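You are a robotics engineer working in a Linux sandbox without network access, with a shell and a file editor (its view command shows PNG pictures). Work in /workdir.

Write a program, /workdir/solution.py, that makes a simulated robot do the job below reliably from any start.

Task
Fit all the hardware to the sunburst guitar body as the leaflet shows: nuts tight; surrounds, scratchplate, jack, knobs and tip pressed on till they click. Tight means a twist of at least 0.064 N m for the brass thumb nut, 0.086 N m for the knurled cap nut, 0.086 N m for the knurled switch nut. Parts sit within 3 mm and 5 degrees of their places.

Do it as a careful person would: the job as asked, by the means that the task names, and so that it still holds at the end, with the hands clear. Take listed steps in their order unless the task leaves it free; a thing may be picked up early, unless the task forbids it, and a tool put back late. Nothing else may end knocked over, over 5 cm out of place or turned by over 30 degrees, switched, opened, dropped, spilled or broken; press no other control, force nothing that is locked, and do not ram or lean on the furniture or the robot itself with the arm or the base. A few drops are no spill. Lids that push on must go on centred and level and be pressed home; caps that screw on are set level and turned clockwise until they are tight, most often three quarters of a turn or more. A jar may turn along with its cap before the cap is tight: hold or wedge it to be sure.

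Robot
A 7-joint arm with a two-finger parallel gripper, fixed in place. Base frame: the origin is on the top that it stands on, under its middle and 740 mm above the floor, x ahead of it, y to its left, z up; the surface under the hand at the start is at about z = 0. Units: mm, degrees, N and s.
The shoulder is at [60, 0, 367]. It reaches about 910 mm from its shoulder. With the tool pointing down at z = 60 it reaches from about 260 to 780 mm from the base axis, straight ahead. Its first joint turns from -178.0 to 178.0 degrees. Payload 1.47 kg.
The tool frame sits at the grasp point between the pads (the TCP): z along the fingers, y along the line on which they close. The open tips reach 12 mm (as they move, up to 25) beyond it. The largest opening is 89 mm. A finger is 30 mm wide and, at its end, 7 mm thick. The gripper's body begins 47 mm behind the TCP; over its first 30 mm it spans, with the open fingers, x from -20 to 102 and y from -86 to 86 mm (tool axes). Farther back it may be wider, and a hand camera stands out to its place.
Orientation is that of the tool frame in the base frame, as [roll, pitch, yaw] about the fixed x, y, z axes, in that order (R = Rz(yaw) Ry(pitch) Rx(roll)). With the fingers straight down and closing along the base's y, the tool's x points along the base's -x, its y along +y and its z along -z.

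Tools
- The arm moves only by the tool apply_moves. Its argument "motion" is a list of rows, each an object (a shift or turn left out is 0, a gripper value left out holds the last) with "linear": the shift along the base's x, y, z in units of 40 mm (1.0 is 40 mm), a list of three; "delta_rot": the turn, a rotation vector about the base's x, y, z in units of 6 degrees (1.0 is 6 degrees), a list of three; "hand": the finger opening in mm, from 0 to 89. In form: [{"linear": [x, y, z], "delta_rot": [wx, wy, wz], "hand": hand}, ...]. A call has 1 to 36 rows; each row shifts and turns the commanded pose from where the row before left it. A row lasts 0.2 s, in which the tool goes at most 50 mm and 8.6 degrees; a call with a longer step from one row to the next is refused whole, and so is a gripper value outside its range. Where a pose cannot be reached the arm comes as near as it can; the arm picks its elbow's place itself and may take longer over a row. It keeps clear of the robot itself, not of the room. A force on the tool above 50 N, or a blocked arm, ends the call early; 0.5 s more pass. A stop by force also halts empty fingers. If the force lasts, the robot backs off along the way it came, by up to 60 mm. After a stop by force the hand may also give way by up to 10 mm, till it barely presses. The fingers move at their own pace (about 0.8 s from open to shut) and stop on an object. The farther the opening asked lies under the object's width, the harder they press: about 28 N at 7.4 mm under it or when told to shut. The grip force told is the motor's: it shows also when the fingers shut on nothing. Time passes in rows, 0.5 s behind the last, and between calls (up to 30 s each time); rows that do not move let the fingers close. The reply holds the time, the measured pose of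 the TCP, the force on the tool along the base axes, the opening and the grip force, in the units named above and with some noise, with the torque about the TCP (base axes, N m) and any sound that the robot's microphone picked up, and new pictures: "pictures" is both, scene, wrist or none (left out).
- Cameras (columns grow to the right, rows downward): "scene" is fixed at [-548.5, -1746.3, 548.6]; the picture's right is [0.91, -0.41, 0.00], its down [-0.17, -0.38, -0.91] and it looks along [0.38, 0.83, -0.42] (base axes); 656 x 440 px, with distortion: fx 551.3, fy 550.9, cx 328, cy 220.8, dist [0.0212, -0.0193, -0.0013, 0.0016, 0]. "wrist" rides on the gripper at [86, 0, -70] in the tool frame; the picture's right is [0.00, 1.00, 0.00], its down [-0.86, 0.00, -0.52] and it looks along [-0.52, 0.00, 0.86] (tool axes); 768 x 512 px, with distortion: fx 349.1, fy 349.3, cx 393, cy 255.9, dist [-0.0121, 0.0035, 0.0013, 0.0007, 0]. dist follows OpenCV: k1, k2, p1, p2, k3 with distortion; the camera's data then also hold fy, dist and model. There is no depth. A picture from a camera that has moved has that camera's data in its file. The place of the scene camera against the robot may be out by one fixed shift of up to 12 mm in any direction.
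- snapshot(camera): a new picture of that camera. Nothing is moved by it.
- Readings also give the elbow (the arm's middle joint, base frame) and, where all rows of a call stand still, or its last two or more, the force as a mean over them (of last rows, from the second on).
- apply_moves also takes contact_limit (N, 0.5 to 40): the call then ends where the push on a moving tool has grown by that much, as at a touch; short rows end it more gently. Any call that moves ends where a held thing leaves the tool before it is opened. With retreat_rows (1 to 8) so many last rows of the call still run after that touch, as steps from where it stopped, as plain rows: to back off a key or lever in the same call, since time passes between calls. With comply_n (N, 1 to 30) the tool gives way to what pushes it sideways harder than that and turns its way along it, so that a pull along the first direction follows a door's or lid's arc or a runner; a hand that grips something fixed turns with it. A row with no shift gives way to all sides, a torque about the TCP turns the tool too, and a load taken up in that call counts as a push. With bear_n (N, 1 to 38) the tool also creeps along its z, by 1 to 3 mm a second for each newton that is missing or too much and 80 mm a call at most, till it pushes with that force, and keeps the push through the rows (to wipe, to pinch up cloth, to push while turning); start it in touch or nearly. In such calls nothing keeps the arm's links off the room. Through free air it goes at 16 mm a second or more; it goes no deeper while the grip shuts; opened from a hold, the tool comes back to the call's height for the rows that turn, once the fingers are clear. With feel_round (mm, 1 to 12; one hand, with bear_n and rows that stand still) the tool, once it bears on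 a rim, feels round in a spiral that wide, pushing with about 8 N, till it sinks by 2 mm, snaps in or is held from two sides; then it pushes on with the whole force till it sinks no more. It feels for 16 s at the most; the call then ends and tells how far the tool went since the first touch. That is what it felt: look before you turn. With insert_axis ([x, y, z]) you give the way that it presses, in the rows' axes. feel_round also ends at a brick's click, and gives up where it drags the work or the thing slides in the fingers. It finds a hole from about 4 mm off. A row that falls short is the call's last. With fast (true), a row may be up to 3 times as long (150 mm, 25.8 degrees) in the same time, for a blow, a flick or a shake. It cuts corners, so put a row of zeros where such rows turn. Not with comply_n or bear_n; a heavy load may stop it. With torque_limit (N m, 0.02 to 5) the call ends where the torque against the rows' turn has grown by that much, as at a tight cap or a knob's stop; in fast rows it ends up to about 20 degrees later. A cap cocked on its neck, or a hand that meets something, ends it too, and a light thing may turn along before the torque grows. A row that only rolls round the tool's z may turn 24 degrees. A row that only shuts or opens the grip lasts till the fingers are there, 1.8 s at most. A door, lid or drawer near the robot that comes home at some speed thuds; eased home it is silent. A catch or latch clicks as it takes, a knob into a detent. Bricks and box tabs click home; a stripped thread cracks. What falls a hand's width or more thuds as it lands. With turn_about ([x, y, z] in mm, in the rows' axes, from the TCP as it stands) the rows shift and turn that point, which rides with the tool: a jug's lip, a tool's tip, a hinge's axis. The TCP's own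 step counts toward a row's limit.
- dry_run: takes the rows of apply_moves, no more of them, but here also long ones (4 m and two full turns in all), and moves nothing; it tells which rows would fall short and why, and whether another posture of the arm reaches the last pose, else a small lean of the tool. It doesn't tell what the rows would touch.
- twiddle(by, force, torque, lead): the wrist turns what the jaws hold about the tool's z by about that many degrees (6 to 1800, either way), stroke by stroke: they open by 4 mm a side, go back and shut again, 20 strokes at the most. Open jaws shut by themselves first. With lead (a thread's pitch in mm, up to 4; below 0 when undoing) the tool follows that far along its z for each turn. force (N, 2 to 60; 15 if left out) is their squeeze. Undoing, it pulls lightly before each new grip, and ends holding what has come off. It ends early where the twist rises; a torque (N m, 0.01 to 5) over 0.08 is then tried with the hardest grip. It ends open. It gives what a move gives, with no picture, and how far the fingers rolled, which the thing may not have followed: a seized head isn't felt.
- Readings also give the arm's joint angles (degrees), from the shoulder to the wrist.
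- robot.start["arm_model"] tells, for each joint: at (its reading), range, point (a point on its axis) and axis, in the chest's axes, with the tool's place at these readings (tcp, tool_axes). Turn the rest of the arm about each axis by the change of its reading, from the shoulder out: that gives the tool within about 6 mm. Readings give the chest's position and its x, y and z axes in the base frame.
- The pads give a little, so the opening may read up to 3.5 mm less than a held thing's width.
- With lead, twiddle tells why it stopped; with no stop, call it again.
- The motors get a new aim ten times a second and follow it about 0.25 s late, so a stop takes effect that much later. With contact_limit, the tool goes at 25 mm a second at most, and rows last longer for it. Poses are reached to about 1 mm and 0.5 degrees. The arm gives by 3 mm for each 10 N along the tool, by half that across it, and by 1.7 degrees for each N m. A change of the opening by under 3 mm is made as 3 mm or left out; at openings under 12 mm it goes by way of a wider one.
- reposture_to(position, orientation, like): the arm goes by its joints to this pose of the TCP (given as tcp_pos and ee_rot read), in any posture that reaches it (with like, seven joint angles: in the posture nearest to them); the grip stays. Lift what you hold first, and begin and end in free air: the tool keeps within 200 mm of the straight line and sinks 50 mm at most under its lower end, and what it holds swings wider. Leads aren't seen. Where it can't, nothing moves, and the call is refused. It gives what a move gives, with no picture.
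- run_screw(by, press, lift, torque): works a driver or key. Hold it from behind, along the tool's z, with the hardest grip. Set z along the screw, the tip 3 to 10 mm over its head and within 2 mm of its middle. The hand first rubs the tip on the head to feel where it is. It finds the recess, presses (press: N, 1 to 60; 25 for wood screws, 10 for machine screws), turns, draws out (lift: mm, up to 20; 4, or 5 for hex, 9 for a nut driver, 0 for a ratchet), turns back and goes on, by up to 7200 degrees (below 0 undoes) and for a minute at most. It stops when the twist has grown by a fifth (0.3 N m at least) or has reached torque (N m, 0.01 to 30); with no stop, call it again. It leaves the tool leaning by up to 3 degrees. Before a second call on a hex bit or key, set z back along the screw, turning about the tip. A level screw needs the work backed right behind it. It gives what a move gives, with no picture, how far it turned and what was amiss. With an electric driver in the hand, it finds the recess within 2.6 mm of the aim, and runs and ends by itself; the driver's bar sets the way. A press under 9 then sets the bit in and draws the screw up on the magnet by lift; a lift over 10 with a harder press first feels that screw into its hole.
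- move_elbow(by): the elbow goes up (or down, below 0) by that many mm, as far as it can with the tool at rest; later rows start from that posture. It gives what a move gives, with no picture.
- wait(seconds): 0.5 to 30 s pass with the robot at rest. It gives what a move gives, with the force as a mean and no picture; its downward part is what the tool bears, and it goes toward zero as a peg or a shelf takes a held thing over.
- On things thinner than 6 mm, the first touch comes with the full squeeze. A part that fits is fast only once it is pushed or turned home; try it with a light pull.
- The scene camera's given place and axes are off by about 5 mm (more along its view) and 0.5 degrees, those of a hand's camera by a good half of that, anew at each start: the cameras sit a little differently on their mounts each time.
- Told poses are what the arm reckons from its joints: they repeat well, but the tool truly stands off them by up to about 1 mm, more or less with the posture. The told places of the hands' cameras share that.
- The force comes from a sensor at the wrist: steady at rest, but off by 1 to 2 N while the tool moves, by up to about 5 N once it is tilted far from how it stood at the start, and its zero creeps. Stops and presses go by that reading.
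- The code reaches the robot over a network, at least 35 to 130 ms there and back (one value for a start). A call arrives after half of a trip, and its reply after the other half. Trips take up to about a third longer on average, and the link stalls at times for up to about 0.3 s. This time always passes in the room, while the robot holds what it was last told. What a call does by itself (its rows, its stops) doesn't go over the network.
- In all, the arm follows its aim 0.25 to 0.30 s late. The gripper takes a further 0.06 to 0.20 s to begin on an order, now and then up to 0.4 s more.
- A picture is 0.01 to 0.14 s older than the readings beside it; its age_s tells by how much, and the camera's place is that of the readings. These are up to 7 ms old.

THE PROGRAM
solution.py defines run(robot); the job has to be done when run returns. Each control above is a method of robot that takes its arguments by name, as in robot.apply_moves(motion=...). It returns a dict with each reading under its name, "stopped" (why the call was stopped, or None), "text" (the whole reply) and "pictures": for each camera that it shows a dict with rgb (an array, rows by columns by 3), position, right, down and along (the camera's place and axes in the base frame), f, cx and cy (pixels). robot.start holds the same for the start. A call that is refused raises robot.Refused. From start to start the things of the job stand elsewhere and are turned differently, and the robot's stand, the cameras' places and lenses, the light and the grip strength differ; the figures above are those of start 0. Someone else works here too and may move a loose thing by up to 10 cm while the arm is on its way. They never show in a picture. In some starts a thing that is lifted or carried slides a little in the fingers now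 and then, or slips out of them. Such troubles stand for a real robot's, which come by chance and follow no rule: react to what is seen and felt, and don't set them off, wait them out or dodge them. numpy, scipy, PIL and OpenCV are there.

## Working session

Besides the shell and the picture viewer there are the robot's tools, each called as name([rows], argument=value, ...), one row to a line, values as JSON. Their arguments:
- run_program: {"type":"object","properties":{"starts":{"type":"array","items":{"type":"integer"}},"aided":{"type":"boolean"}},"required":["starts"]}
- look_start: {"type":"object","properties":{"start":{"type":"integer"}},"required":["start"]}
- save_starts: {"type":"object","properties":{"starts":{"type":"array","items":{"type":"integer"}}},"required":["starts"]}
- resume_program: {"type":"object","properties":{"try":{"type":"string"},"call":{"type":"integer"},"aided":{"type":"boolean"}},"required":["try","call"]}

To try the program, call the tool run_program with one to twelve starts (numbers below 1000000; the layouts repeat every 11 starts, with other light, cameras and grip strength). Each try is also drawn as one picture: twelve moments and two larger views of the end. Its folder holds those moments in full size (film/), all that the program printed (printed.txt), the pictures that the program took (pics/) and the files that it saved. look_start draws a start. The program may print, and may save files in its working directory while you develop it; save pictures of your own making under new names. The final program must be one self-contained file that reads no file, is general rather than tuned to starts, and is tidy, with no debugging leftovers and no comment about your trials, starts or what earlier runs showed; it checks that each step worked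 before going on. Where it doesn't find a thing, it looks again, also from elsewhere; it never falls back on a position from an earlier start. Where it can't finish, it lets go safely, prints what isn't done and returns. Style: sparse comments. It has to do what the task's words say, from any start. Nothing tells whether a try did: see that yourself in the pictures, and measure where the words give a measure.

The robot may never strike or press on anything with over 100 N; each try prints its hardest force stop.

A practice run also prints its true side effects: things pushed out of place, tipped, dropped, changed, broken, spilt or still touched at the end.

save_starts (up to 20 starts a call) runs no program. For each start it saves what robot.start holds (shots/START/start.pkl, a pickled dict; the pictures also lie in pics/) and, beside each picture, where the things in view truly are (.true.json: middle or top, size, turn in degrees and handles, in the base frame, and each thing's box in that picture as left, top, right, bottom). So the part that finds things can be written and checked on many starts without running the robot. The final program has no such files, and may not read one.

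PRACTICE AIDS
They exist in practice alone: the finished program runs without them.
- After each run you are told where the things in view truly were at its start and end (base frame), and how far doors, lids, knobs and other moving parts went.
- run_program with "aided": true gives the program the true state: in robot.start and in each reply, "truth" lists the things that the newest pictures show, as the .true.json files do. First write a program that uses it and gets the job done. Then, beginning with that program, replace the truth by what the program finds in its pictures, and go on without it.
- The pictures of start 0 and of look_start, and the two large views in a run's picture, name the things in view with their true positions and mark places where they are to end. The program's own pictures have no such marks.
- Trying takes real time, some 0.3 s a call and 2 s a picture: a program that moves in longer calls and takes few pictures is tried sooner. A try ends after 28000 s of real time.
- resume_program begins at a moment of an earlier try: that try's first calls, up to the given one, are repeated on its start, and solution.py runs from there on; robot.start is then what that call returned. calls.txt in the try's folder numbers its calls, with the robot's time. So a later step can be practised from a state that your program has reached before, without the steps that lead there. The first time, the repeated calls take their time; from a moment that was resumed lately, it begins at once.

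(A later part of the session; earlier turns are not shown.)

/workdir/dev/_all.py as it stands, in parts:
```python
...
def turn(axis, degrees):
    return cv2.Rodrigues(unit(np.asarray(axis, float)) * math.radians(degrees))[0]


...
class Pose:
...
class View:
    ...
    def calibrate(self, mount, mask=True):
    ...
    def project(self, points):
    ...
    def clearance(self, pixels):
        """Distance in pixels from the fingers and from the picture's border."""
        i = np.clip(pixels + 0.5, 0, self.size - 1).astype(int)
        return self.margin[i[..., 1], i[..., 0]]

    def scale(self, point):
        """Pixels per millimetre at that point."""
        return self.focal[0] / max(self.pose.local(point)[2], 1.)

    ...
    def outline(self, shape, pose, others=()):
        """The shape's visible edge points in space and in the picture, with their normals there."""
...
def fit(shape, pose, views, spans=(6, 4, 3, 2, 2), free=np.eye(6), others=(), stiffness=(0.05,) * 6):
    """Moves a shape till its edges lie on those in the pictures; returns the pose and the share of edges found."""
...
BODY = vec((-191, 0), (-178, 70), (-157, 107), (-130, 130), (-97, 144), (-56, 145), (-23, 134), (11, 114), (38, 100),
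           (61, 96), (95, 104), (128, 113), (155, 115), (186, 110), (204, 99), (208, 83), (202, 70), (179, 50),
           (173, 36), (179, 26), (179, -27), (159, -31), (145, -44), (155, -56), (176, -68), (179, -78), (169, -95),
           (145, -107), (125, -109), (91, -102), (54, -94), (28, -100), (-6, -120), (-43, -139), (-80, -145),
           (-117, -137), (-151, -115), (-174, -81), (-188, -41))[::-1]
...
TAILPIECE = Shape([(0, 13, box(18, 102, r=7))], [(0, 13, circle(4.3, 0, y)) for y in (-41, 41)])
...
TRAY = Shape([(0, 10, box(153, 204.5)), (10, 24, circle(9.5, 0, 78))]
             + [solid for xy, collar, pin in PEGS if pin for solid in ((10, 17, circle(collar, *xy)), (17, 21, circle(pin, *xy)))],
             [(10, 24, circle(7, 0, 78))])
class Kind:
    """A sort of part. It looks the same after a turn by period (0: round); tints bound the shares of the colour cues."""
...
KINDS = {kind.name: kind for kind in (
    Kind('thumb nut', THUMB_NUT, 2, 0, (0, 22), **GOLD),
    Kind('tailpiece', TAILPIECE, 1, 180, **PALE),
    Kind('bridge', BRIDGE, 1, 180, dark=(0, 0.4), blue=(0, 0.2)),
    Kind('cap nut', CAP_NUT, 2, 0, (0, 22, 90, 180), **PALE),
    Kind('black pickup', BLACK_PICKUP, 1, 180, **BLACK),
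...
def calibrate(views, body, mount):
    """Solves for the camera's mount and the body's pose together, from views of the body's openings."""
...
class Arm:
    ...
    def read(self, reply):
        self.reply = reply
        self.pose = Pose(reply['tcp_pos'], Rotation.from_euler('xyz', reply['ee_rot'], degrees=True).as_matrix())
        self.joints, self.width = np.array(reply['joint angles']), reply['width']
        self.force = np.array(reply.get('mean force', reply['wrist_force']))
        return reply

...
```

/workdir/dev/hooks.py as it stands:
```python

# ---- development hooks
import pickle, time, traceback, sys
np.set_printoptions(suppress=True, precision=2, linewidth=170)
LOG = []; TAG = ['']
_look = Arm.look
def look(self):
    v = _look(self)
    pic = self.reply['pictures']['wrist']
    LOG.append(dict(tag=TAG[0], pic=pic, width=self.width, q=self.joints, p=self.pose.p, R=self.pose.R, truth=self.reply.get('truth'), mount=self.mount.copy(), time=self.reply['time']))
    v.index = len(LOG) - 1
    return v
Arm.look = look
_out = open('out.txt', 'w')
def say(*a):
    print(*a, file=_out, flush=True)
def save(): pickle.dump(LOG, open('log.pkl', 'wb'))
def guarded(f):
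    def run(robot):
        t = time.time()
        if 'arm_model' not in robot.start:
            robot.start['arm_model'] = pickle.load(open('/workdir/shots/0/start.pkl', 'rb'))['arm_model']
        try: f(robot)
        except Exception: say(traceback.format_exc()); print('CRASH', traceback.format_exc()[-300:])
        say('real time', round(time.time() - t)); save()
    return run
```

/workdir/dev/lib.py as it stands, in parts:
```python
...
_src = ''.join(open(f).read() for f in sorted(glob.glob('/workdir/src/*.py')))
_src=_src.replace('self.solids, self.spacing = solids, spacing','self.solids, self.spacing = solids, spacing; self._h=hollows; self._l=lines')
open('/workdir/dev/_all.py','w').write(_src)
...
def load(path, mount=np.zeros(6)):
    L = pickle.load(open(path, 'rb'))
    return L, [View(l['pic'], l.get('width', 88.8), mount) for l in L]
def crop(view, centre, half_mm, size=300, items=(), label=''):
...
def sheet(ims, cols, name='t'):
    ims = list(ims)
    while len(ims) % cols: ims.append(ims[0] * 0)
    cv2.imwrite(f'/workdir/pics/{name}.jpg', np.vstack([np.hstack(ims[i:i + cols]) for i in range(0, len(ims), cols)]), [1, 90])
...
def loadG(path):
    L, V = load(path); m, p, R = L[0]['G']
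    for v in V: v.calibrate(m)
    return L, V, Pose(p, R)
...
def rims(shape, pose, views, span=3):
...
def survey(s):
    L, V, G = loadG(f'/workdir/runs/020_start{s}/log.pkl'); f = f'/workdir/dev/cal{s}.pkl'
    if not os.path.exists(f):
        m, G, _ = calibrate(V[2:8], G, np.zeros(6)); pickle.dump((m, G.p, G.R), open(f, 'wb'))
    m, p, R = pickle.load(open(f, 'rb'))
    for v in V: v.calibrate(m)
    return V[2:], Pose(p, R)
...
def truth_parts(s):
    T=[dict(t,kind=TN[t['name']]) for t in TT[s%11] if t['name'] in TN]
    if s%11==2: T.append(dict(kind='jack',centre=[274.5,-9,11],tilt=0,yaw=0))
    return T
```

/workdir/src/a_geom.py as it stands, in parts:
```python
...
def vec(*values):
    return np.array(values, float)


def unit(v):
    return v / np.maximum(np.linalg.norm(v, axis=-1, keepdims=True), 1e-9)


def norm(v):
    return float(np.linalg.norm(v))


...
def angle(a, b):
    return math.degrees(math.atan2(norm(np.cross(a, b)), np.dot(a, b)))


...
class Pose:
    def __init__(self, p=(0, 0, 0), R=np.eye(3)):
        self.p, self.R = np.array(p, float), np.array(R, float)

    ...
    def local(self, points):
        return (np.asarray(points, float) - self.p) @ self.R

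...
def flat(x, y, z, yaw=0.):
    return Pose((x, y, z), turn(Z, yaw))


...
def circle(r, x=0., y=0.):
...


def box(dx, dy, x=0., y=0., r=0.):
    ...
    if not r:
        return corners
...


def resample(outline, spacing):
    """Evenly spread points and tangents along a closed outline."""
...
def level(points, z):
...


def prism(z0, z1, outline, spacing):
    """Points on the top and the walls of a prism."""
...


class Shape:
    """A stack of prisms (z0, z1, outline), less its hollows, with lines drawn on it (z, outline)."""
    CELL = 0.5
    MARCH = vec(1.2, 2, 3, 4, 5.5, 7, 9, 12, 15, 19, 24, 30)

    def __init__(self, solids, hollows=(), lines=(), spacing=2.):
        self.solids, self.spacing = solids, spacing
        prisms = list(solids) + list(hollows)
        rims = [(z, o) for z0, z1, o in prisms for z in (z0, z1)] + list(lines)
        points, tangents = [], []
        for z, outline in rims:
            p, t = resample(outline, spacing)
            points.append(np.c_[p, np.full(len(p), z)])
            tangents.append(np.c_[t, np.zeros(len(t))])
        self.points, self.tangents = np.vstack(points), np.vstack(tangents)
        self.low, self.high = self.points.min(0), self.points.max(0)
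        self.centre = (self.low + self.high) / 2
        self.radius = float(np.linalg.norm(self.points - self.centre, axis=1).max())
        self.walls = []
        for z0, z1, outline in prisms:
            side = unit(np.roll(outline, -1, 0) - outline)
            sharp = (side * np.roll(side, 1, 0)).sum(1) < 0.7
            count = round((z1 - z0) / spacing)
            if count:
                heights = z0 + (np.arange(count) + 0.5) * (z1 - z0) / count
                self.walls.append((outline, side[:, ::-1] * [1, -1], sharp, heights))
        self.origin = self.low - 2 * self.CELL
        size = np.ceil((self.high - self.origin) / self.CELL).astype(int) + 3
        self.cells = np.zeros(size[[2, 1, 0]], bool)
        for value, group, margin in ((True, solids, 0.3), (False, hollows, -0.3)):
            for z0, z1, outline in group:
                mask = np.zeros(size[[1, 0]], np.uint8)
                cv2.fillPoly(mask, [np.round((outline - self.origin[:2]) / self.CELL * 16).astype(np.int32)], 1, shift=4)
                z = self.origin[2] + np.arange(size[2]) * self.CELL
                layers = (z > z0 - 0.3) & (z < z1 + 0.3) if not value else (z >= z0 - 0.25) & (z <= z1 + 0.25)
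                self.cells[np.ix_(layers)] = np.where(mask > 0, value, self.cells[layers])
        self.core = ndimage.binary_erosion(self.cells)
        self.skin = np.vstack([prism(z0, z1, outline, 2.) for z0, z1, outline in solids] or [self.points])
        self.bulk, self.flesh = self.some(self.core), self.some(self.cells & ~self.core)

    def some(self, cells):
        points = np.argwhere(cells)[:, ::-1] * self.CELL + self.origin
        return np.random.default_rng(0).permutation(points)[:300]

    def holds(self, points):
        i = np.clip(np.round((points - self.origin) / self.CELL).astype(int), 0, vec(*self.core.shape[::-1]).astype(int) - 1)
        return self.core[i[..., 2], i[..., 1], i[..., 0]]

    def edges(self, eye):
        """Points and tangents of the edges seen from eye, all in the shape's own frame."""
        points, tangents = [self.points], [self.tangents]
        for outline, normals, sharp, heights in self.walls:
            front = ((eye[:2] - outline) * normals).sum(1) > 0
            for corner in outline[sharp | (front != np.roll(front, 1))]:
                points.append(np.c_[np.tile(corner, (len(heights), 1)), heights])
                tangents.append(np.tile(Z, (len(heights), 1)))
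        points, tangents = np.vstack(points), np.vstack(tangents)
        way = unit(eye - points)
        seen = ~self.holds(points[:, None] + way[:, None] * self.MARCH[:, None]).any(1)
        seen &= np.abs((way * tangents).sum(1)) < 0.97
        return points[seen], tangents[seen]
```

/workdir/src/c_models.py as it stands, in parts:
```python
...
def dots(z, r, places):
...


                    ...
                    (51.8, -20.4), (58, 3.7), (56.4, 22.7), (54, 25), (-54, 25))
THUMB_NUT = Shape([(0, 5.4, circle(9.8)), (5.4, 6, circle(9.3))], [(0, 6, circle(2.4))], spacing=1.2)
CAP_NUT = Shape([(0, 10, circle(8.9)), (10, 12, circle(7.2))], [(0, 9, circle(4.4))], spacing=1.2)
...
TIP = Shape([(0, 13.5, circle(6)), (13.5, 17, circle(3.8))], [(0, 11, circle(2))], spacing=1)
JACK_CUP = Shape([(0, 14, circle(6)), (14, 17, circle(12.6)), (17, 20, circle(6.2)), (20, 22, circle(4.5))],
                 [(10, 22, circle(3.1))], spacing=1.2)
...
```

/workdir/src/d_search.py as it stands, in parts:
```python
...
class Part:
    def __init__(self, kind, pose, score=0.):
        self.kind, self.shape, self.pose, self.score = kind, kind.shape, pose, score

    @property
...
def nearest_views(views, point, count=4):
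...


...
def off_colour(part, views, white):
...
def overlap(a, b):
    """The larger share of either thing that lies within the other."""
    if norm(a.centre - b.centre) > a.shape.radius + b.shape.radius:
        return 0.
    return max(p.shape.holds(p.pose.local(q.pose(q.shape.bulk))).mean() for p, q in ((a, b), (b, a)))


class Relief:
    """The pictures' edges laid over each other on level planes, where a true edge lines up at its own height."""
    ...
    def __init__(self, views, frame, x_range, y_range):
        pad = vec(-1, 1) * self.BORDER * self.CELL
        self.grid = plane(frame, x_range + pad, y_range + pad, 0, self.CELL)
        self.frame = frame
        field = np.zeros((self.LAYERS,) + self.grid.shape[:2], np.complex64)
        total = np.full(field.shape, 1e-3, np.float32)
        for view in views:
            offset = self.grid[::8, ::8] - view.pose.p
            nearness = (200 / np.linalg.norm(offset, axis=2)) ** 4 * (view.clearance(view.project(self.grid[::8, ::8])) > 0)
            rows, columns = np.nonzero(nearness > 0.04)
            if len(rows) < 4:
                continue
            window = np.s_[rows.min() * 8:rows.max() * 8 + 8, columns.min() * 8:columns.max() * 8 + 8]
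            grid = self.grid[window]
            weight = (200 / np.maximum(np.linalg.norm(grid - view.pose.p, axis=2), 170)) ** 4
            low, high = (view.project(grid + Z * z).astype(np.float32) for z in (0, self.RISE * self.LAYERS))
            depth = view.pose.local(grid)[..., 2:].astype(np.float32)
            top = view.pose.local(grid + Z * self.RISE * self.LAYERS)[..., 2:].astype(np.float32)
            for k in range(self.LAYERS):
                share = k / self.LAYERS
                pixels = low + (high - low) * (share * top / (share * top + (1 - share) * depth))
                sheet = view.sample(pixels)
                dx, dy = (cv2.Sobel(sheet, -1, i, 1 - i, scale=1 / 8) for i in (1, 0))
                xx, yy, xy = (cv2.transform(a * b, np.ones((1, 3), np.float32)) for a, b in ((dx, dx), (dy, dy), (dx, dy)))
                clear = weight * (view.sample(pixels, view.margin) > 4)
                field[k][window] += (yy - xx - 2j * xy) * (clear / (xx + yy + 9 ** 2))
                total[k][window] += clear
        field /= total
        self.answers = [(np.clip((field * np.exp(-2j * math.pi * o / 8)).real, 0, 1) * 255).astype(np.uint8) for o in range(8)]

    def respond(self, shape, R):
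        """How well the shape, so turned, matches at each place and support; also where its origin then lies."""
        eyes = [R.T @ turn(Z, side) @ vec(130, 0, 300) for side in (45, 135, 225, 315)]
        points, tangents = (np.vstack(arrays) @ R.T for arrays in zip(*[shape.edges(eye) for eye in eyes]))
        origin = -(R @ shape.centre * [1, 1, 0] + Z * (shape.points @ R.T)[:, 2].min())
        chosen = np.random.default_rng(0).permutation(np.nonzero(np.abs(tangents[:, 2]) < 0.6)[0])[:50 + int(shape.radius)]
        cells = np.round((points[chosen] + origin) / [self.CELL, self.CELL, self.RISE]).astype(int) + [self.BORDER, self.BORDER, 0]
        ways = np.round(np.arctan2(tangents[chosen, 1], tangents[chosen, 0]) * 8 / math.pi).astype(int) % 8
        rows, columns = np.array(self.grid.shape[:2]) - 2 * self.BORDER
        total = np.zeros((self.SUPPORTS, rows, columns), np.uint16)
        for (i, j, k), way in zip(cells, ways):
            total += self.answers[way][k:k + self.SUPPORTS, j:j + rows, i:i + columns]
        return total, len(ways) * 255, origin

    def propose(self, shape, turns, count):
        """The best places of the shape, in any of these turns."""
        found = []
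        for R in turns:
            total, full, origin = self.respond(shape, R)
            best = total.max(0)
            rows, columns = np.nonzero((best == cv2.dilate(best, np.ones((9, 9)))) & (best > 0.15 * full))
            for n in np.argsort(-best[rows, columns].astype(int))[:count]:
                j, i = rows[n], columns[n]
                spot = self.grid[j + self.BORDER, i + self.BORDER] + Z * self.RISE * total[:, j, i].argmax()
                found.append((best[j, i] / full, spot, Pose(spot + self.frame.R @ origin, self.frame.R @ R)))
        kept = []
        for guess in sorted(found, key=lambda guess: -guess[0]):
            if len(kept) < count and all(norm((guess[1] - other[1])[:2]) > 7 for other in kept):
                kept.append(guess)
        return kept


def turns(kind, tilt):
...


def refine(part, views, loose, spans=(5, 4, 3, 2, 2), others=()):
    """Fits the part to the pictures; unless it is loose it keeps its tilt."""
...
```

View /workdir/pics/t.jpg

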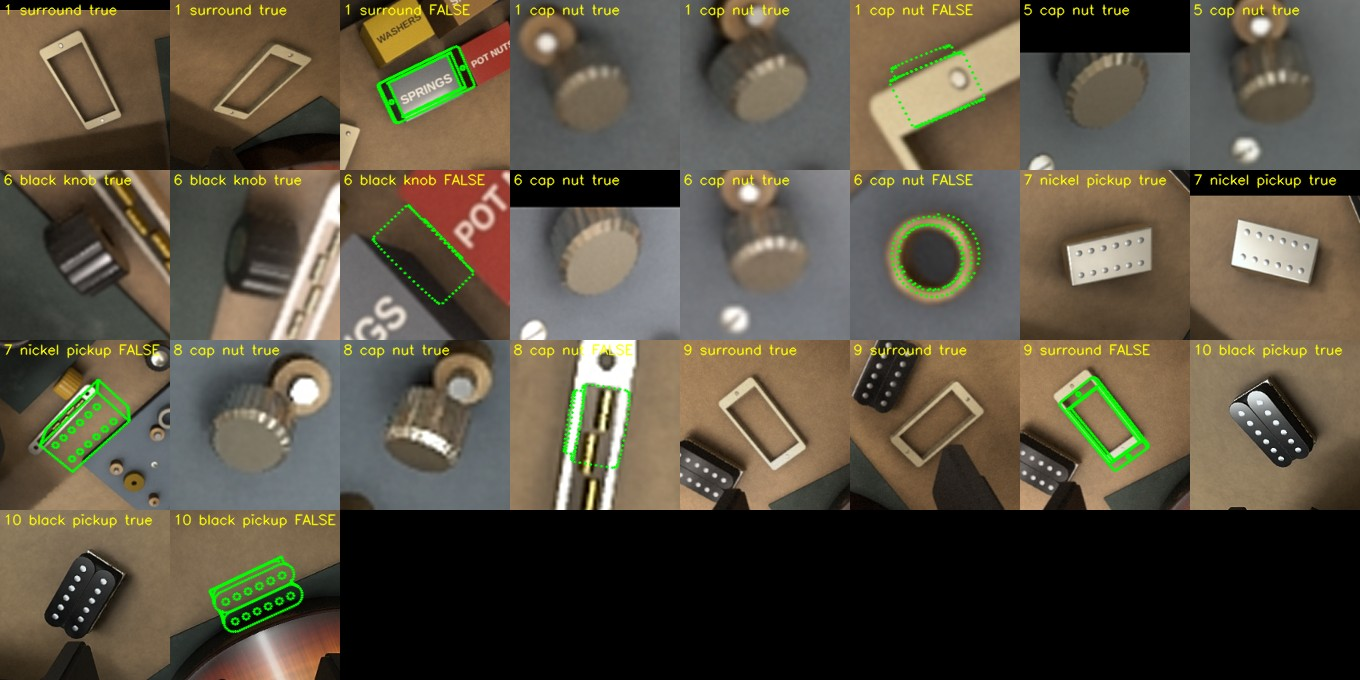

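```bash
cd /workdir
python3 - <<'E'
s=open('/workdir/src/d_search.py').read()
i=s.index("    def respond(")
s=s[:i]+'''    def cells(self, points):
        return np.round((points - self.corner) / [self.CELL, self.CELL, self.RISE]).astype(int)

    def erase(self, thing):
        """Takes out the edges that a known thing accounts for."""
        i, j, k = self.cells(self.frame.local(thing.pose(thing.shape.points))).T
        for answer in self.answers:
            for a, b, c in zip(np.maximum(k - 1, 0), j - 1, i - 1):
                answer[a:a + 3, b:b + 3, c:c + 3] = 0

    def bar(self, outline):
        corners = self.cells(self.frame.local(outline))[:, :2] - self.BORDER
        cv2.fillPoly(self.open, [corners.astype(np.int32)], 0)

'''+s[i:]
s=s.replace("        self.frame = frame\n","        self.frame, self.corner = frame, frame.local(self.grid[0, 0])\n        self.open = np.ones(np.array(self.grid.shape[:2]) - 2 * self.BORDER, np.uint8)\n")
s=s.replace("        rows, columns = np.array(self.grid.shape[:2]) - 2 * self.BORDER\n","        rows, columns = self.open.shape\n")
s=s.replace("best = total.max(0)\n","best = total.max(0) * self.open\n").replace("np.ones((9, 9))","np.ones((5, 5))").replace("[:2]) > 7 for","[:2]) > 4 for")
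s=s.replace("        return kept\n","        return [guess[2] for guess in kept]\n")
s+='''

def appraise(part, views, white):
    """A part's merit grows with the share and the length of its edges that are found, in the right colours."""
    length = np.mean([view.outline(part.shape, part.pose)[3].sum() for view in views] or [0]) * part.shape.spacing
    part.merit = (part.score - 0.2 - off_colour(part, views, white)) * length ** 0.3
    return part


def scan(relief, views, white, wanted, known):
    """Finds the wanted kinds, the plainest first. No part may lie within another or within a known thing."""
    wanted, found = list(wanted), []

    def free(part, most):
        return all(overlap(part, other) < most for other in known + found)

    for thing in known:
        relief.erase(thing)
    for least in (1.3, 0.7, 0.15):
        guesses = []
        for kind in dict.fromkeys(wanted):
            for tilt in kind.tilts:
                likely = (Part(kind, pose) for pose in relief.propose(kind.shape, turns(kind, tilt), 50))
                likely = (part for part in likely if free(part, 0.35)
                          and off_colour(part, nearest_views(views, part.centre), white) < 0.25)
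                for part in itertools.islice(likely, wanted.count(kind) + 5):
                    near = nearest_views(views, part.centre)
                    appraise(refine(part, near, tilt % 180 != 0), near, white)
                    part.merit -= 0.08 * (tilt != 0)
                    guesses.append(part)
        for part in sorted(guesses, key=lambda part: -part.merit):
            if part.merit > least and part.kind in wanted and free(part, 0.2):
                wanted.remove(part.kind)
                found.append(part)
                relief.erase(part)
    return found
'''
s=s.replace("""    def __init__(self, kind, pose, score=0.):
        self.kind, self.shape, self.pose, self.score = kind, kind.shape, pose, score
""","""    def __init__(self, kind, pose):
        self.kind, self.shape, self.pose = kind, kind.shape, pose
        self.score = self.merit = 0.
""")
s=s.replace('''    return max(p.shape.holds(p.pose.local(q.pose(q.shape.bulk))).mean() for p, q in ((a, b), (b, a)))''','''    return max(p.shape.covers(p.pose.local(q.pose(q.shape.bulk))).mean() for p, q in ((a, b), (b, a)))''')
open('/workdir/src/d_search.py','w').write(s)
s=open('/workdir/src/a_geom.py').read()
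s=s.replace('''    def holds(self, points):
        i = np.clip(np.round((points - self.origin) / self.CELL).astype(int), 0, vec(*self.core.shape[::-1]).astype(int) - 1)
        return self.core[i[..., 2], i[..., 1], i[..., 0]]
''','''    def index(self, points):
        i = np.clip(np.round((points - self.origin) / self.CELL).astype(int), 0, np.array(self.core.shape[::-1]) - 1)
        return i[..., 2], i[..., 1], i[..., 0]

    def holds(self, points):
        return self.core[self.index(points)]

    def covers(self, points):
        return self.cells[self.index(points)]
''')
open('/workdir/src/a_geom.py','w').write(s)
E
cat > /tmp/a.py <<'E'
exec(open('/workdir/dev/lib.py').read())
import sys
cv2.setNumThreads(1)
for s in map(int,sys.argv[1:]):
    t0=time.time()
    V,G=survey(s); V=V[6:]; fr=flat(*G.p[:2],0,G.yaw)
    white=np.median(np.vstack([v.rgb[::8,::8].reshape(-1,3) for v in V]),0)+5
    tray,sc=fit(TRAY,fr@flat(369.4,-48.5,0),[v for v in V if v.clearance(v.project(fr([368,-49,10])))>20],(8,5,3,2),np.eye(6)[[0,1,2,5]])
    tr=Part(Kind('tray',TRAY,1),tray)
    R=Relief(V,fr,vec(-470,560),vec(-350,335))
    R.bar(G(level(BODY,0))); R.bar(fr(level(box(424,200,7,261),0))); R.bar(fr(level(box(240,125,562,298),0)))
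    A=scan(R,V,white,[k for k in KINDS.values() for _ in range(k.count)],[tr]); T=truth_parts(s); o=[]
    pickle.dump(([(p.kind.name,p.pose.p,p.pose.R,p.merit) for p in A],tray.p,tray.R,white),open(f'/workdir/dev/found{s}.pkl','wb'))
    for p in A:
        t=min([t for t in T if t['kind']==p.kind.name],key=lambda t:norm(vec(*t['centre'])-p.centre)); d=norm(vec(*t['centre'])-p.centre)
        if d>4.5 or abs(t['tilt']-p.pose.tilt)>7 or p.merit<0.7: o.append(f"{p.kind.name} d{d:.1f} t{p.pose.tilt:.0f}/{t['tilt']} f{p.score:.2f} m{p.merit:.2f}")
    print(s,len(A),f'{time.time()-t0:.0f}s',' | '.join(o))
E
export OMP_NUM_THREADS=1 OPENBLAS_NUM_THREADS=1; python3 /tmp/a.py 0 1 2 3 4 & python3 /tmp/a.py 5 6 7 8 9 10; wait
```

```text
0 20 35s tip d1.6 t85/90 f0.28 m0.24
1 20 45s black knob d1.3 t8/0 f0.49 m1.28 | cap nut d2.6 t27/28 f0.35 m0.62 | tip d3.2 t87/90 f0.35 m0.52
2 20 40s black knob d4.2 t15/0 f0.39 m0.80 | tip d2.0 t86/90 f0.33 m0.43
3 20 28s tip d467.3 t87/90 f0.36 m0.55
4 20 33s surround d9.4 t0/0 f0.47 m1.99 | tip d1.8 t95/90 f0.37 m0.60
5 20 35s washer d3.5 t0/14 f0.46 m1.34 | tip d0.9 t97/90 f0.35 m0.49
6 19 40s tip d1.7 t94/90 f0.36 m0.55 | cap nut d0.7 t0/26 f0.29 m0.43 | black knob d0.9 t28/74 f0.31 m0.42
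7 20 33s tip d2.2 t102/90 f0.33 m0.44
8 20 34s cap nut d221.3 t0/0 f0.29 m0.41 | tip d4.8 t92/90 f0.29 m0.26
9 20 32s surround d8.9 t0/0 f0.46 m1.84 | tip d0.4 t85/90 f0.38 m0.61
10 20 29s gold knob d1.7 t95/87 f0.60 m1.68
```

```bash
cd /workdir; cat > /tmp/c.py <<'E'
exec(open('/workdir/dev/lib.py').read())
L,V,G=loadG('runs/011_start2/log.pkl')
F,tp,tR,white=pickle.load(open('dev/found2.pkl','rb'))
ims=[]
for name,p,R,m in F:
    if name not in ('tip','cap nut','gold knob','jack','black pickup'): continue
    part=Part(KINDS[name],Pose(p,R)); vs=nearest_views(V,part.centre,3)
    if name!='tip' and name!='jack': part.pose.R=turn(Z,part.pose.yaw)
    refine(part,vs,name=='tip',(10,7,5,3,2,2)); print(name,part.score,part.pose.p,part.pose.tilt,[round(v.scale(part.centre),1) for v in vs])
    if name in ('tip','black pickup') or (name in ('cap nut','gold knob') and not any(getattr(x,'n',0)==name for x in [])):
        pass
    rims(part.shape,part.pose,vs,3) if name!='black pickup' else 0
    for v in vs[:2]:
        ims.append(crop(v,part.centre,part.shape.radius*1.25,230)); 
    ims.append(crop(vs[0],part.centre,part.shape.radius*1.25,230,[(part.shape,part.pose)]))
sheet(ims,6)
E
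python3 /tmp/c.py
```

```text
black pickup 0.4907627619518502 [274.12 680.06   1.98] 0.0 [np.float64(2.0), np.float64(2.0), np.float64(2.6)]
cap nut 0.3836541978749864 [ 256.57 -125.94   11.  ] 0.0 [np.float64(3.0), np.float64(2.7), np.float64(2.5)]
   s z=0 size=[17.8 17.8] c=[-0. -0.] n=80 worth=0.36 dr=0.12 dz=0.46
   s z=10 size=[17.8 17.8] c=[-0. -0.] n=168 worth=0.43 dr=0.03 dz=-0.17
   s z=10 size=[14.4 14.4] c=[-0.  0.] n=77 worth=0.43 dr=0.39 dz=1.59
   s z=12 size=[14.4 14.4] c=[-0.  0.] n=135 worth=0.48 dr=0.42 dz=-0.25
gold knob 0.5987406170464795 [ 367.83 -240.64    1.1 ] 0.0 [np.float64(2.1), np.float64(2.1), np.float64(2.1)]
   s z=0 size=[24.6 24.6] c=[-0.  0.] n=111 worth=0.68 dr=0.10 dz=0.80
   s z=14.5 size=[24.6 24.6] c=[-0.  0.] n=231 worth=0.72 dr=0.04 dz=-0.27
   l z=15 size=[14.6 14.6] c=[-0.  0.] n=138 worth=0.64 dr=-0.40 dz=0.86
cap nut 0.350689619457527 [251.65 -85.48  10.76] 0.0 [np.float64(3.0), np.float64(2.4), np.float64(2.5)]
   s z=0 size=[17.8 17.8] c=[-0. -0.] n=75 worth=0.31 dr=0.06 dz=0.30
   s z=10 size=[17.8 17.8] c=[-0. -0.] n=168 worth=0.44 dr=0.05 dz=-0.39
   s z=10 size=[14.4 14.4] c=[-0.  0.] n=84 worth=0.52 dr=0.51 dz=1.38
   s z=12 size=[14.4 14.4] c=[-0.  0.] n=135 worth=0.54 dr=0.50 dz=-0.31
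gold knob 0.4800692679826623 [526.46 -61.85   0.4 ] 0.0 [np.float64(2.9), np.float64(2.1), np.float64(1.7)]
   s z=0 size=[24.6 24.6] c=[-0.  0.] n=106 worth=0.46 dr=-0.00 dz=0.01
   s z=14.5 size=[24.6 24.6] c=[-0.  0.] n=231 worth=0.48 dr=0.10 dz=-0.47
   h z=0 size=[6.8 6.8] c=[-0.  0.] n=8 worth=0.30 dr=0.46 dz=0.19
   l z=15 size=[14.6 14.6] c=[-0.  0.] n=138 worth=0.52 dr=-0.28 dz=0.95
jack 0.4018699000187298 [274.93  -8.85   1.31] 0.0 [np.float64(2.6), np.float64(2.1), np.float64(1.8)]
   s z=0 size=[12. 12.] c=[-0.  0.] n=59 worth=0.25 dr=0.10 dz=0.50
   s z=14 size=[25.2 25.2] c=[-0.  0.] n=119 worth=0.45 dr=-0.15 dz=1.14
   s z=17 size=[25.2 25.2] c=[-0.  0.] n=237 worth=0.53 dr=0.21 dz=-0.48
   s z=17 size=[12.4 12.4] c=[-0. -0.] n=61 worth=0.53 dr=0.10 dz=0.27
   s z=20 size=[12.4 12.4] c=[-0. -0.] n=117 worth=0.29 dr=-0.15 dz=-0.14
   s z=20 size=[9. 9.] c=[-0. -0.] n=58 worth=0.46 dr=-0.15 dz=0.10
   s z=22 size=[9. 9.] c=[-0. -0.] n=84 worth=0.27 dr=0.17 dz=-0.17
   h z=10 size=[6.2 6.2] c=[-0. -0.] n=4 worth=0.37 dr=0.59 dz=0.32
   h z=22 size=[6.2 6.2] c=[-0. -0.] n=57 worth=0.63 dr=-0.36 dz=-0.12
tip 0.33342024445873614 [ 150.8  -123.01    5.82] 86.78276143155436 [np.float64(2.4), np.float64(2.1), np.float64(2.6)]
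   s z=0 size=[12. 12.] c=[-0.  0.] n=97 worth=0.30 dr=-0.34 dz=-0.14
   s z=13.5 size=[12. 12.] c=[-0.  0.] n=75 worth=0.10 dr=0.05 dz=0.23
   s z=13.5 size=[7.6 7.6] c=[-0.  0.] n=20 worth=0.05 dr=0.06 dz=0.29
   s z=17 size=[7.6 7.6] c=[-0.  0.] n=54 worth=0.25 dr=-0.17 dz=0.10
   h z=0 size=[4. 4.] c=[-0.  0.] n=26 worth=0.49 dr=-0.15 dz=-0.17
```

View /workdir/pics/t.jpg

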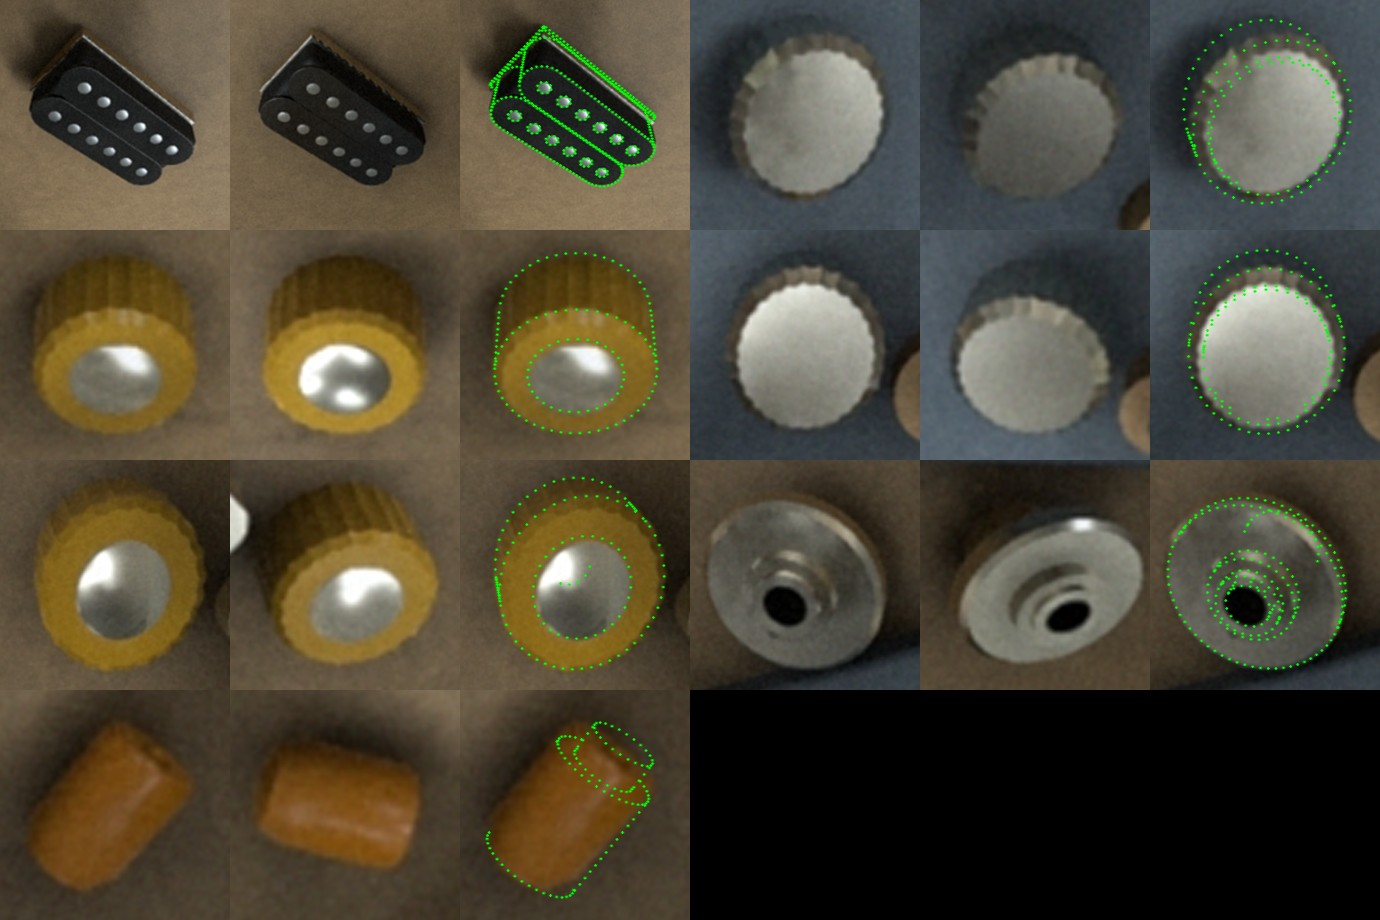

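```bash
cd /workdir; python3 - <<'E'
s=open('/workdir/src/a_geom.py').read()
i=s.index('class Shape:'); j=s.index('    def some(')
s=s[:i]+'''class Shape:
    """Stacked prisms (z0, z1, outline) less hollows, with lines drawn on it (z, outline) and a cone (z0, z1, r0, r1)."""
    CELL = 0.5
    MARCH = vec(1.2, 2, 3, 4, 5.5, 7, 9, 12, 15, 19, 24, 30)

    def __init__(self, solids, hollows=(), lines=(), cone=None, spacing=2.):
        self.spacing, solids = spacing, list(solids)
        rims = [(z, outline) for z0, z1, outline in solids + list(hollows) for z in (z0, z1)] + list(lines)
        self.walls = []
        for z0, z1, outline in solids + list(hollows):
            side = unit(np.roll(outline, -1, 0) - outline)
            count = round((z1 - z0) / spacing)
            self.walls.append(([level(outline, z0 + (k + 0.5) * (z1 - z0) / count) for k in range(count)],
                               level(side[:, ::-1] * [1, -1], 0), (side * np.roll(side, 1, 0)).sum(1) < 0.7, [Z] * len(side)))
        if cone:
            z0, z1, r0, r1 = cone
            rims.append((z1, circle(r1)))
            steps = np.linspace((z0, r0), (z1, r1), 1 + round(2 * (z1 - z0)))
            solids += [(a[0], b[0], circle((a[1] + b[1]) / 2)) for a, b in zip(steps, steps[1:])]
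            self.walls.append(([level(circle(r), z) for z, r in steps[1::2]], level(circle(z1 - z0), r0 - r1),
                               np.zeros(48, bool), unit(level(circle(r1 - r0), z1 - z0))))
        traced = [(z, *resample(outline, spacing)) for z, outline in rims]
        self.points = np.vstack([level(points, z) for z, points, _ in traced])
        self.tangents = np.vstack([level(tangents, 0) for _, _, tangents in traced])
        self.low, self.high = self.points.min(0), self.points.max(0)
        self.centre = (self.low + self.high) / 2
        self.radius = float(np.linalg.norm(self.points - self.centre, axis=1).max())
        self.origin = self.low - 2 * self.CELL
        size = np.ceil((self.high - self.origin) / self.CELL).astype(int) + 3
        self.cells = np.zeros(size[::-1], bool)
        heights = self.origin[2] + np.arange(size[2]) * self.CELL
        for value, group in ((True, solids), (False, hollows)):
            for z0, z1, outline in group:
                mask = np.zeros(size[[1, 0]], np.uint8)
                cv2.fillPoly(mask, [np.round((outline - self.origin[:2]) / self.CELL * 16).astype(np.int32)], 1, shift=4)
                layers = (heights > z0 - 0.26) & (heights < z1 + 0.26)
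                self.cells[layers] = np.where(mask > 0, value, self.cells[layers])
        self.core = ndimage.binary_erosion(self.cells)
        self.skin = np.vstack([prism(z0, z1, outline, 2.) for z0, z1, outline in solids if z1 - z0 > 1] + [self.points])
        self.bulk, self.flesh = self.some(self.core), self.some(self.cells & ~self.core)

'''+s[j:]
i=s.index("        for outline, normals, sharp, heights in self.walls:"); j=s.index("        points, tangents = np.vstack(points), np.vstack(tangents)\n        way")
s=s[:i]+'''        for rings, normals, sharp, slopes in self.walls:
            for ring in rings:
                front = ((eye - ring) * normals).sum(1) > 0
                turning = sharp | (front != np.roll(front, 1))
                points.append(ring[turning])
                tangents.append(slopes[turning])
'''+s[j:]
s=s.replace("[Z] * len(side)))","level(0 * side, 1)))")
open('/workdir/src/a_geom.py','w').write(s)
s=open('/workdir/src/c_models.py').read()
import re
def put(name,line):
    global s
    s=re.sub(r'^'+name+r' = .*\n(^ +.*\n)*',name+' = '+line+'\n',s,flags=re.M)
put('CAP_NUT','Shape([(0, 9.8, circle(8.9))], [(0, 9, circle(4.4))], cone=(9.8, 11.8, 8.9, 7.6), spacing=1.2)')
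put('THUMB_NUT','Shape([(0, 5.8, circle(9.7))], [(0, 5.8, circle(2.4))], spacing=1.2)')
put('KNOB','Shape([(0, 14.2, circle(12.3))], [(0, 11, circle(3.4))], dots(15, 7, [(0, 0)]), spacing=1.5)')
put('TIP','Shape([(0, 14, circle(5.8))], [(0, 11, circle(2))], cone=(14, 17, 5.8, 3.6), spacing=1)')
put('JACK_CUP','Shape([(0, 14.5, circle(6)), (14.5, 16.7, circle(12.7)), (16.7, 20, circle(6.2)), (20, 22, circle(4.5))],\n                 [(10, 22, circle(2.9))], spacing=1.2)')
put('POST','Shape([(0, 3, circle(5.5)), (3, 22, circle(2))], cone=(22, 24, 2, 1.2), spacing=1)')
put('STUD','Shape([(0, 3, circle(7)), (3, 21, circle(4))], cone=(21, 24, 4, 2.8), spacing=1)')
put('SHAFT','Shape([(3, 13.5, circle(3))], cone=(13.5, 15.4, 3, 2), spacing=1)')
open('/workdir/src/c_models.py','w').write(s)
s=open('/workdir/dev/lib.py').read()
s=s.replace("_src=_src.replace('self.solids, self.spacing = solids, spacing','self.solids, self.spacing = solids, spacing; self._h=hollows; self._l=lines')","_src=_src.replace('self.spacing, solids = spacing, list(solids)','self.solids=solids; self.spacing, solids = spacing, list(solids); self._h=hollows; self._l=list(lines)+([(cone[1],circle(cone[3]))] if cone else [])')")
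open('/workdir/dev/lib.py','w').write(s)
E
cat > /tmp/c.py <<'E'
exec(open('/workdir/dev/lib.py').read())
L,V,G=loadG('runs/011_start2/log.pkl')
m,G,miss=calibrate([v for v,l in zip(V,L) if l['tag']=='cal'],G,L[0]['G'][0]); print(m,G.p,miss)
for v in V: v.calibrate(m)
F,tp,tR,white=pickle.load(open('dev/found2.pkl','rb'))
ims=[]
for name,p,R,mm in F:
    part=Part(KINDS[name],Pose(p,R)); vs=nearest_views(V,part.centre,4)
    if name=='tip':
        for flip in (0,1):
            q=Part(part.kind,part.pose@Pose([0,0,17*flip],turn(Y,180*flip))); refine(q,vs,True,(10,7,5,3,2,2)); print('tip',flip,q.score,q.pose.p,q.pose.tilt)
            rims(q.shape,q.pose,vs,3); ims+=[crop(v,q.centre,13,200,[(q.shape,q.pose)]) for v in vs[:3]]
        continue
    if not part.kind.period: part.pose.R=np.eye(3)
    refine(part,vs,False,(10,7,5,3,2,2)); print(name,round(part.score,2),part.pose.p,[round(float(v.scale(part.centre)),1) for v in vs])
    if name in('black pickup','nickel pickup','surround','battery'):
        sh=part.shape; sh._l=sh._l[:2]; rims(sh,part.pose,vs,3)
sheet(ims,6)
E
grep -n "TAG\|tag" dev/hooks.py; python3 /tmp/c.py
```

```text
5:LOG = []; TAG = ['']
10:    LOG.append(dict(tag=TAG[0], pic=pic, width=self.width, q=self.joints, p=self.pose.p, R=self.pose.R, truth=self.reply.get('truth'), mount=self.mount.copy(), time=self.reply['time']))
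[-0.59  2.7   1.69  0.21  0.2   0.07] [334.09 267.19  45.  ] 0.19154026706374636
surround 0.49 [445.67 670.91   1.26] [2.2, 1.7, 1.6, 1.2]
   s z=0 size=[46. 90.] c=[-0.  0.] n=365 worth=0.42 dr=0.03 dz=0.53
   s z=8 size=[46. 90.] c=[-0.  0.] n=924 worth=0.48 dr=0.05 dz=-0.09
   h z=0 size=[39. 71.] c=[0. 0.] n=498 worth=0.37 dr=0.23 dz=-0.20
   h z=8 size=[39. 71.] c=[0. 0.] n=806 worth=0.52 dr=0.01 dz=-0.05
   l z=8 size=[4. 4.] c=[ -0.  -40.5] n=52 worth=0.37 dr=0.01 dz=-0.21
   l z=8 size=[4. 4.] c=[-0.  40.5] n=26 worth=0.40 dr=0.25 dz=0.93
surround 0.58 [403.24 550.98   1.75] [2.0, 1.6, 1.6, 1.2]
   s z=0 size=[46. 90.] c=[-0.  0.] n=330 worth=0.42 dr=-0.28 dz=0.69
   s z=8 size=[46. 90.] c=[-0.  0.] n=916 worth=0.68 dr=-0.11 dz=-0.32
   h z=0 size=[39. 71.] c=[0. 0.] n=545 worth=0.37 dr=0.42 dz=-0.18
   h z=8 size=[39. 71.] c=[0. 0.] n=789 worth=0.73 dr=-0.03 dz=0.09
   l z=8 size=[4. 4.] c=[ -0.  -40.5] n=39 worth=0.40 dr=-0.01 dz=-0.06
   l z=8 size=[4. 4.] c=[-0.  40.5] n=52 worth=0.39 dr=-0.26 dz=0.50
scratchplate 0.57 [ 470.53 -168.35    1.02] [2.6, 2.0, 2.0, 2.5]
bridge 0.62 [578.64 -47.32  -3.27] [1.9, 1.7, 1.5, 1.6]
thumb nut 0.56 [ 199.09 -134.96   11.33] [2.6, 2.5, 2.2, 2.2]
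thumb nut 0.45 [206.63 -83.64  11.14] [2.6, 2.5, 2.2, 2.2]
washer 0.49 [ 312.75 -153.11   17.86] [3.2, 2.9, 3.0, 2.6]
tailpiece 0.61 [365.96  14.32   0.85] [2.5, 2.0, 2.0, 2.0]
battery 0.43 [494.99   9.74  -0.34] [2.1, 1.9, 1.7, 1.7]
   s z=0 size=[45. 26.] c=[-1.5  0. ] n=258 worth=0.43 dr=-0.58 dz=0.76
   s z=17 size=[45. 26.] c=[-1.5  0. ] n=522 worth=0.52 dr=-0.19 dz=-0.13
   l z=17 size=[12.5 26. ] c=[14.75  0.  ] n=270 worth=0.40 dr=-0.34 dz=0.01
switch nut 0.36 [298.43 -67.04   9.05] [2.9, 2.8, 2.8, 2.1]
black pickup 0.47 [274.04 679.99   1.57] [2.0, 2.0, 2.6, 1.6]
   s z=0 size=[38. 70.] c=[0. 0.] n=342 worth=0.36 dr=0.09 dz=0.25
   s z=3 size=[38. 70.] c=[0. 0.] n=366 worth=0.19 dr=-0.25 dz=-0.32
   s z=3 size=[18.6 70. ] c=[-9.5 -0. ] n=103 worth=0.26 dr=0.19 dz=-1.73
   s z=25 size=[18.6 70. ] c=[-9.5 -0. ] n=575 worth=0.54 dr=-0.09 dz=-0.14
   s z=3 size=[18.6 70. ] c=[ 9.5 -0. ] n=165 worth=0.22 dr=-1.19 dz=-1.29
   s z=25 size=[18.6 70. ] c=[ 9.5 -0. ] n=583 worth=0.52 dr=-0.03 dz=0.05
   l z=25.2 size=[5.4 5.4] c=[ -9.5  -25.25] n=68 worth=0.59 dr=-0.17 dz=0.41
   l z=25.2 size=[5.4 5.4] c=[ -9.5  -15.15] n=68 worth=0.57 dr=-0.18 dz=0.23
cap nut 0.4 [ 256.66 -125.78   10.81] [3.0, 2.7, 2.5, 3.0]
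gold knob 0.55 [ 368.04 -240.46    1.21] [2.2, 2.1, 2.1, 2.5]
cap nut 0.4 [251.28 -85.66  10.76] [3.0, 2.4, 2.5, 2.4]
black knob 0.43 [342.96 -92.84  10.91] [2.9, 2.7, 3.1, 2.8]
gold knob 0.49 [526.27 -61.79   0.8 ] [3.0, 2.1, 1.7, 1.7]
black knob 0.19 [ 488.98 -121.61    2.51] [2.4, 2.2, 2.8, 2.1]
jack 0.4 [274.85  -8.77   1.29] [2.6, 2.2, 1.8, 1.8]
nickel pickup 0.35 [183.01 562.42   0.75] [2.0, 2.0, 2.0, 2.4]
   s z=0 size=[37.4 69.4] c=[0. 0.] n=433 worth=0.40 dr=0.01 dz=1.16
   s z=25 size=[37.4 69.4] c=[0. 0.] n=784 worth=0.47 dr=-0.29 dz=-0.48
   l z=25.2 size=[5. 5.] c=[ -9.5  -25.25] n=48 worth=0.37 dr=0.25 dz=0.49
   l z=25.2 size=[5. 5.] c=[ -9.5  -15.15] n=48 worth=0.39 dr=0.14 dz=0.59
tip 0 0.332240347835768 [ 150.98 -123.54    5.28] 88.10150798677404
   s z=0 size=[11.6 11.6] c=[-0. -0.] n=129 worth=0.26 dr=0.30 dz=0.06
   s z=14 size=[11.6 11.6] c=[-0. -0.] n=81 worth=0.15 dr=0.29 dz=0.53
   h z=0 size=[4. 4.] c=[-0.  0.] n=39 worth=0.34 dr=0.75 dz=-0.22
   l z=17 size=[7.2 7.2] c=[-0.  0.] n=51 worth=0.29 dr=-0.14 dz=-0.04
tip 1 0.40970198027868915 [ 135.82 -128.25    6.33] 88.7144555662836
   s z=0 size=[11.6 11.6] c=[-0. -0.] n=95 worth=0.35 dr=-0.07 dz=0.21
   s z=14 size=[11.6 11.6] c=[-0. -0.] n=92 worth=0.15 dr=-0.26 dz=-0.00
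   h z=0 size=[4. 4.] c=[-0.  0.] n=13 worth=0.35 dr=-0.16 dz=-0.20
   l z=17 size=[7.2 7.2] c=[-0.  0.] n=80 worth=0.37 dr=0.02 dz=-0.12
```

View /workdir/pics/t.jpg

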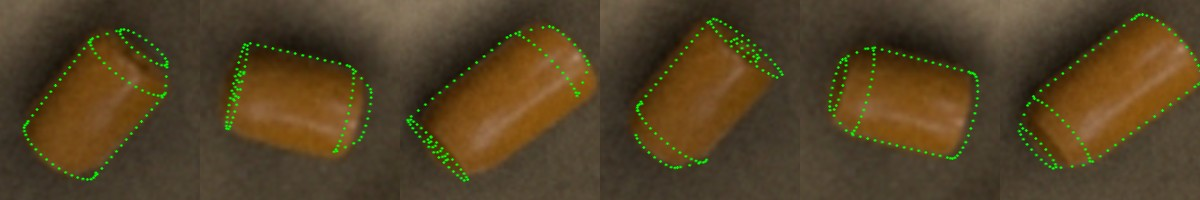

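```bash
cd /workdir; sed -i 's/self.core = ndimage.binary_erosion(self.cells)/self.core = ndimage.binary_erosion(self.cells, np.ones((3, 3, 3)))/' src/a_geom.py
cat > /tmp/c.py <<'E'
exec(open('/workdir/dev/lib.py').read())
L,V,G=loadG('runs/011_start2/log.pkl')
m,G,miss=calibrate([v for v,l in zip(V,L) if l['tag']=='cal'],G,L[0]['G'][0])
for v in V: v.calibrate(m)
F,tp,tR,white=pickle.load(open('dev/found2.pkl','rb'))
ims=[]
for name,p,R,mm in F:
    if name not in ('bridge','switch nut','battery'): continue
    part=Part(KINDS[name],Pose(p,R)); vs=nearest_views(V,part.centre,4)
    if not part.kind.period: part.pose.R=np.eye(3)
    part.pose.p[2]=1+10*(name=='switch nut')
    part.pose,sc=fit(part.shape,part.pose,vs,(10,7,5,3,2,2),np.eye(6)[[0,1,5]]); print(name,sc,part.pose.p); rims(part.shape,part.pose,vs,4)
    vs.sort(key=lambda v:-angle(v.pose.p-part.centre,Z))
    r=part.shape.radius*1.15
    ims+=[crop(vs[0],part.centre,r,340),crop(vs[1],part.centre,r,340),crop(vs[0],part.centre,r,340,[(part.shape,part.pose)]),crop(vs[-1],part.centre,r,340,[(part.shape,part.pose)])]
sheet(ims,4)
E
python3 /tmp/c.py
```

```text
bridge 0.4909280092286691 [577.07 -49.16   1.  ]
   s z=0 size=[13. 90.] c=[-0. -0.] n=396 worth=0.34 dr=-0.47 dz=0.20
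   s z=11 size=[13. 90.] c=[-0. -0.] n=788 worth=0.47 dr=-0.27 dz=-0.70
   h z=0 size=[4.6 4.6] c=[ -0. -37.] n=6 worth=0.17 dr=0.07 dz=0.04
   h z=11 size=[4.6 4.6] c=[ -0. -37.] n=56 worth=0.44 dr=-0.35 dz=-0.02
   h z=11 size=[4.6 4.6] c=[-0. 37.] n=56 worth=0.43 dr=-0.34 dz=-0.84
   l z=11 size=[ 8. 63.] c=[0. 0.] n=568 worth=0.62 dr=0.01 dz=-0.35
battery 0.3700600303671459 [493.37   9.12   1.  ]
   s z=0 size=[45. 26.] c=[-1.5  0. ] n=257 worth=0.37 dr=-0.20 dz=0.13
   s z=17 size=[45. 26.] c=[-1.5  0. ] n=514 worth=0.39 dr=-0.32 dz=-0.43
   l z=17 size=[12.5 26. ] c=[14.75  0.  ] n=272 worth=0.42 dr=-0.44 dz=0.01
switch nut 0.3843697029624499 [298.47 -67.09  11.  ]
   s z=0 size=[19.2 19.2] c=[-0.  0.] n=126 worth=0.25 dr=-0.21 dz=-0.44
   s z=8 size=[19.2 19.2] c=[-0.  0.] n=240 worth=0.36 dr=0.04 dz=-0.57
   h z=0 size=[12.8 12.8] c=[-0.  0.] n=88 worth=0.19 dr=0.10 dz=0.10
   h z=8 size=[12.8 12.8] c=[-0.  0.] n=160 worth=0.40 dr=0.03 dz=-0.63
```

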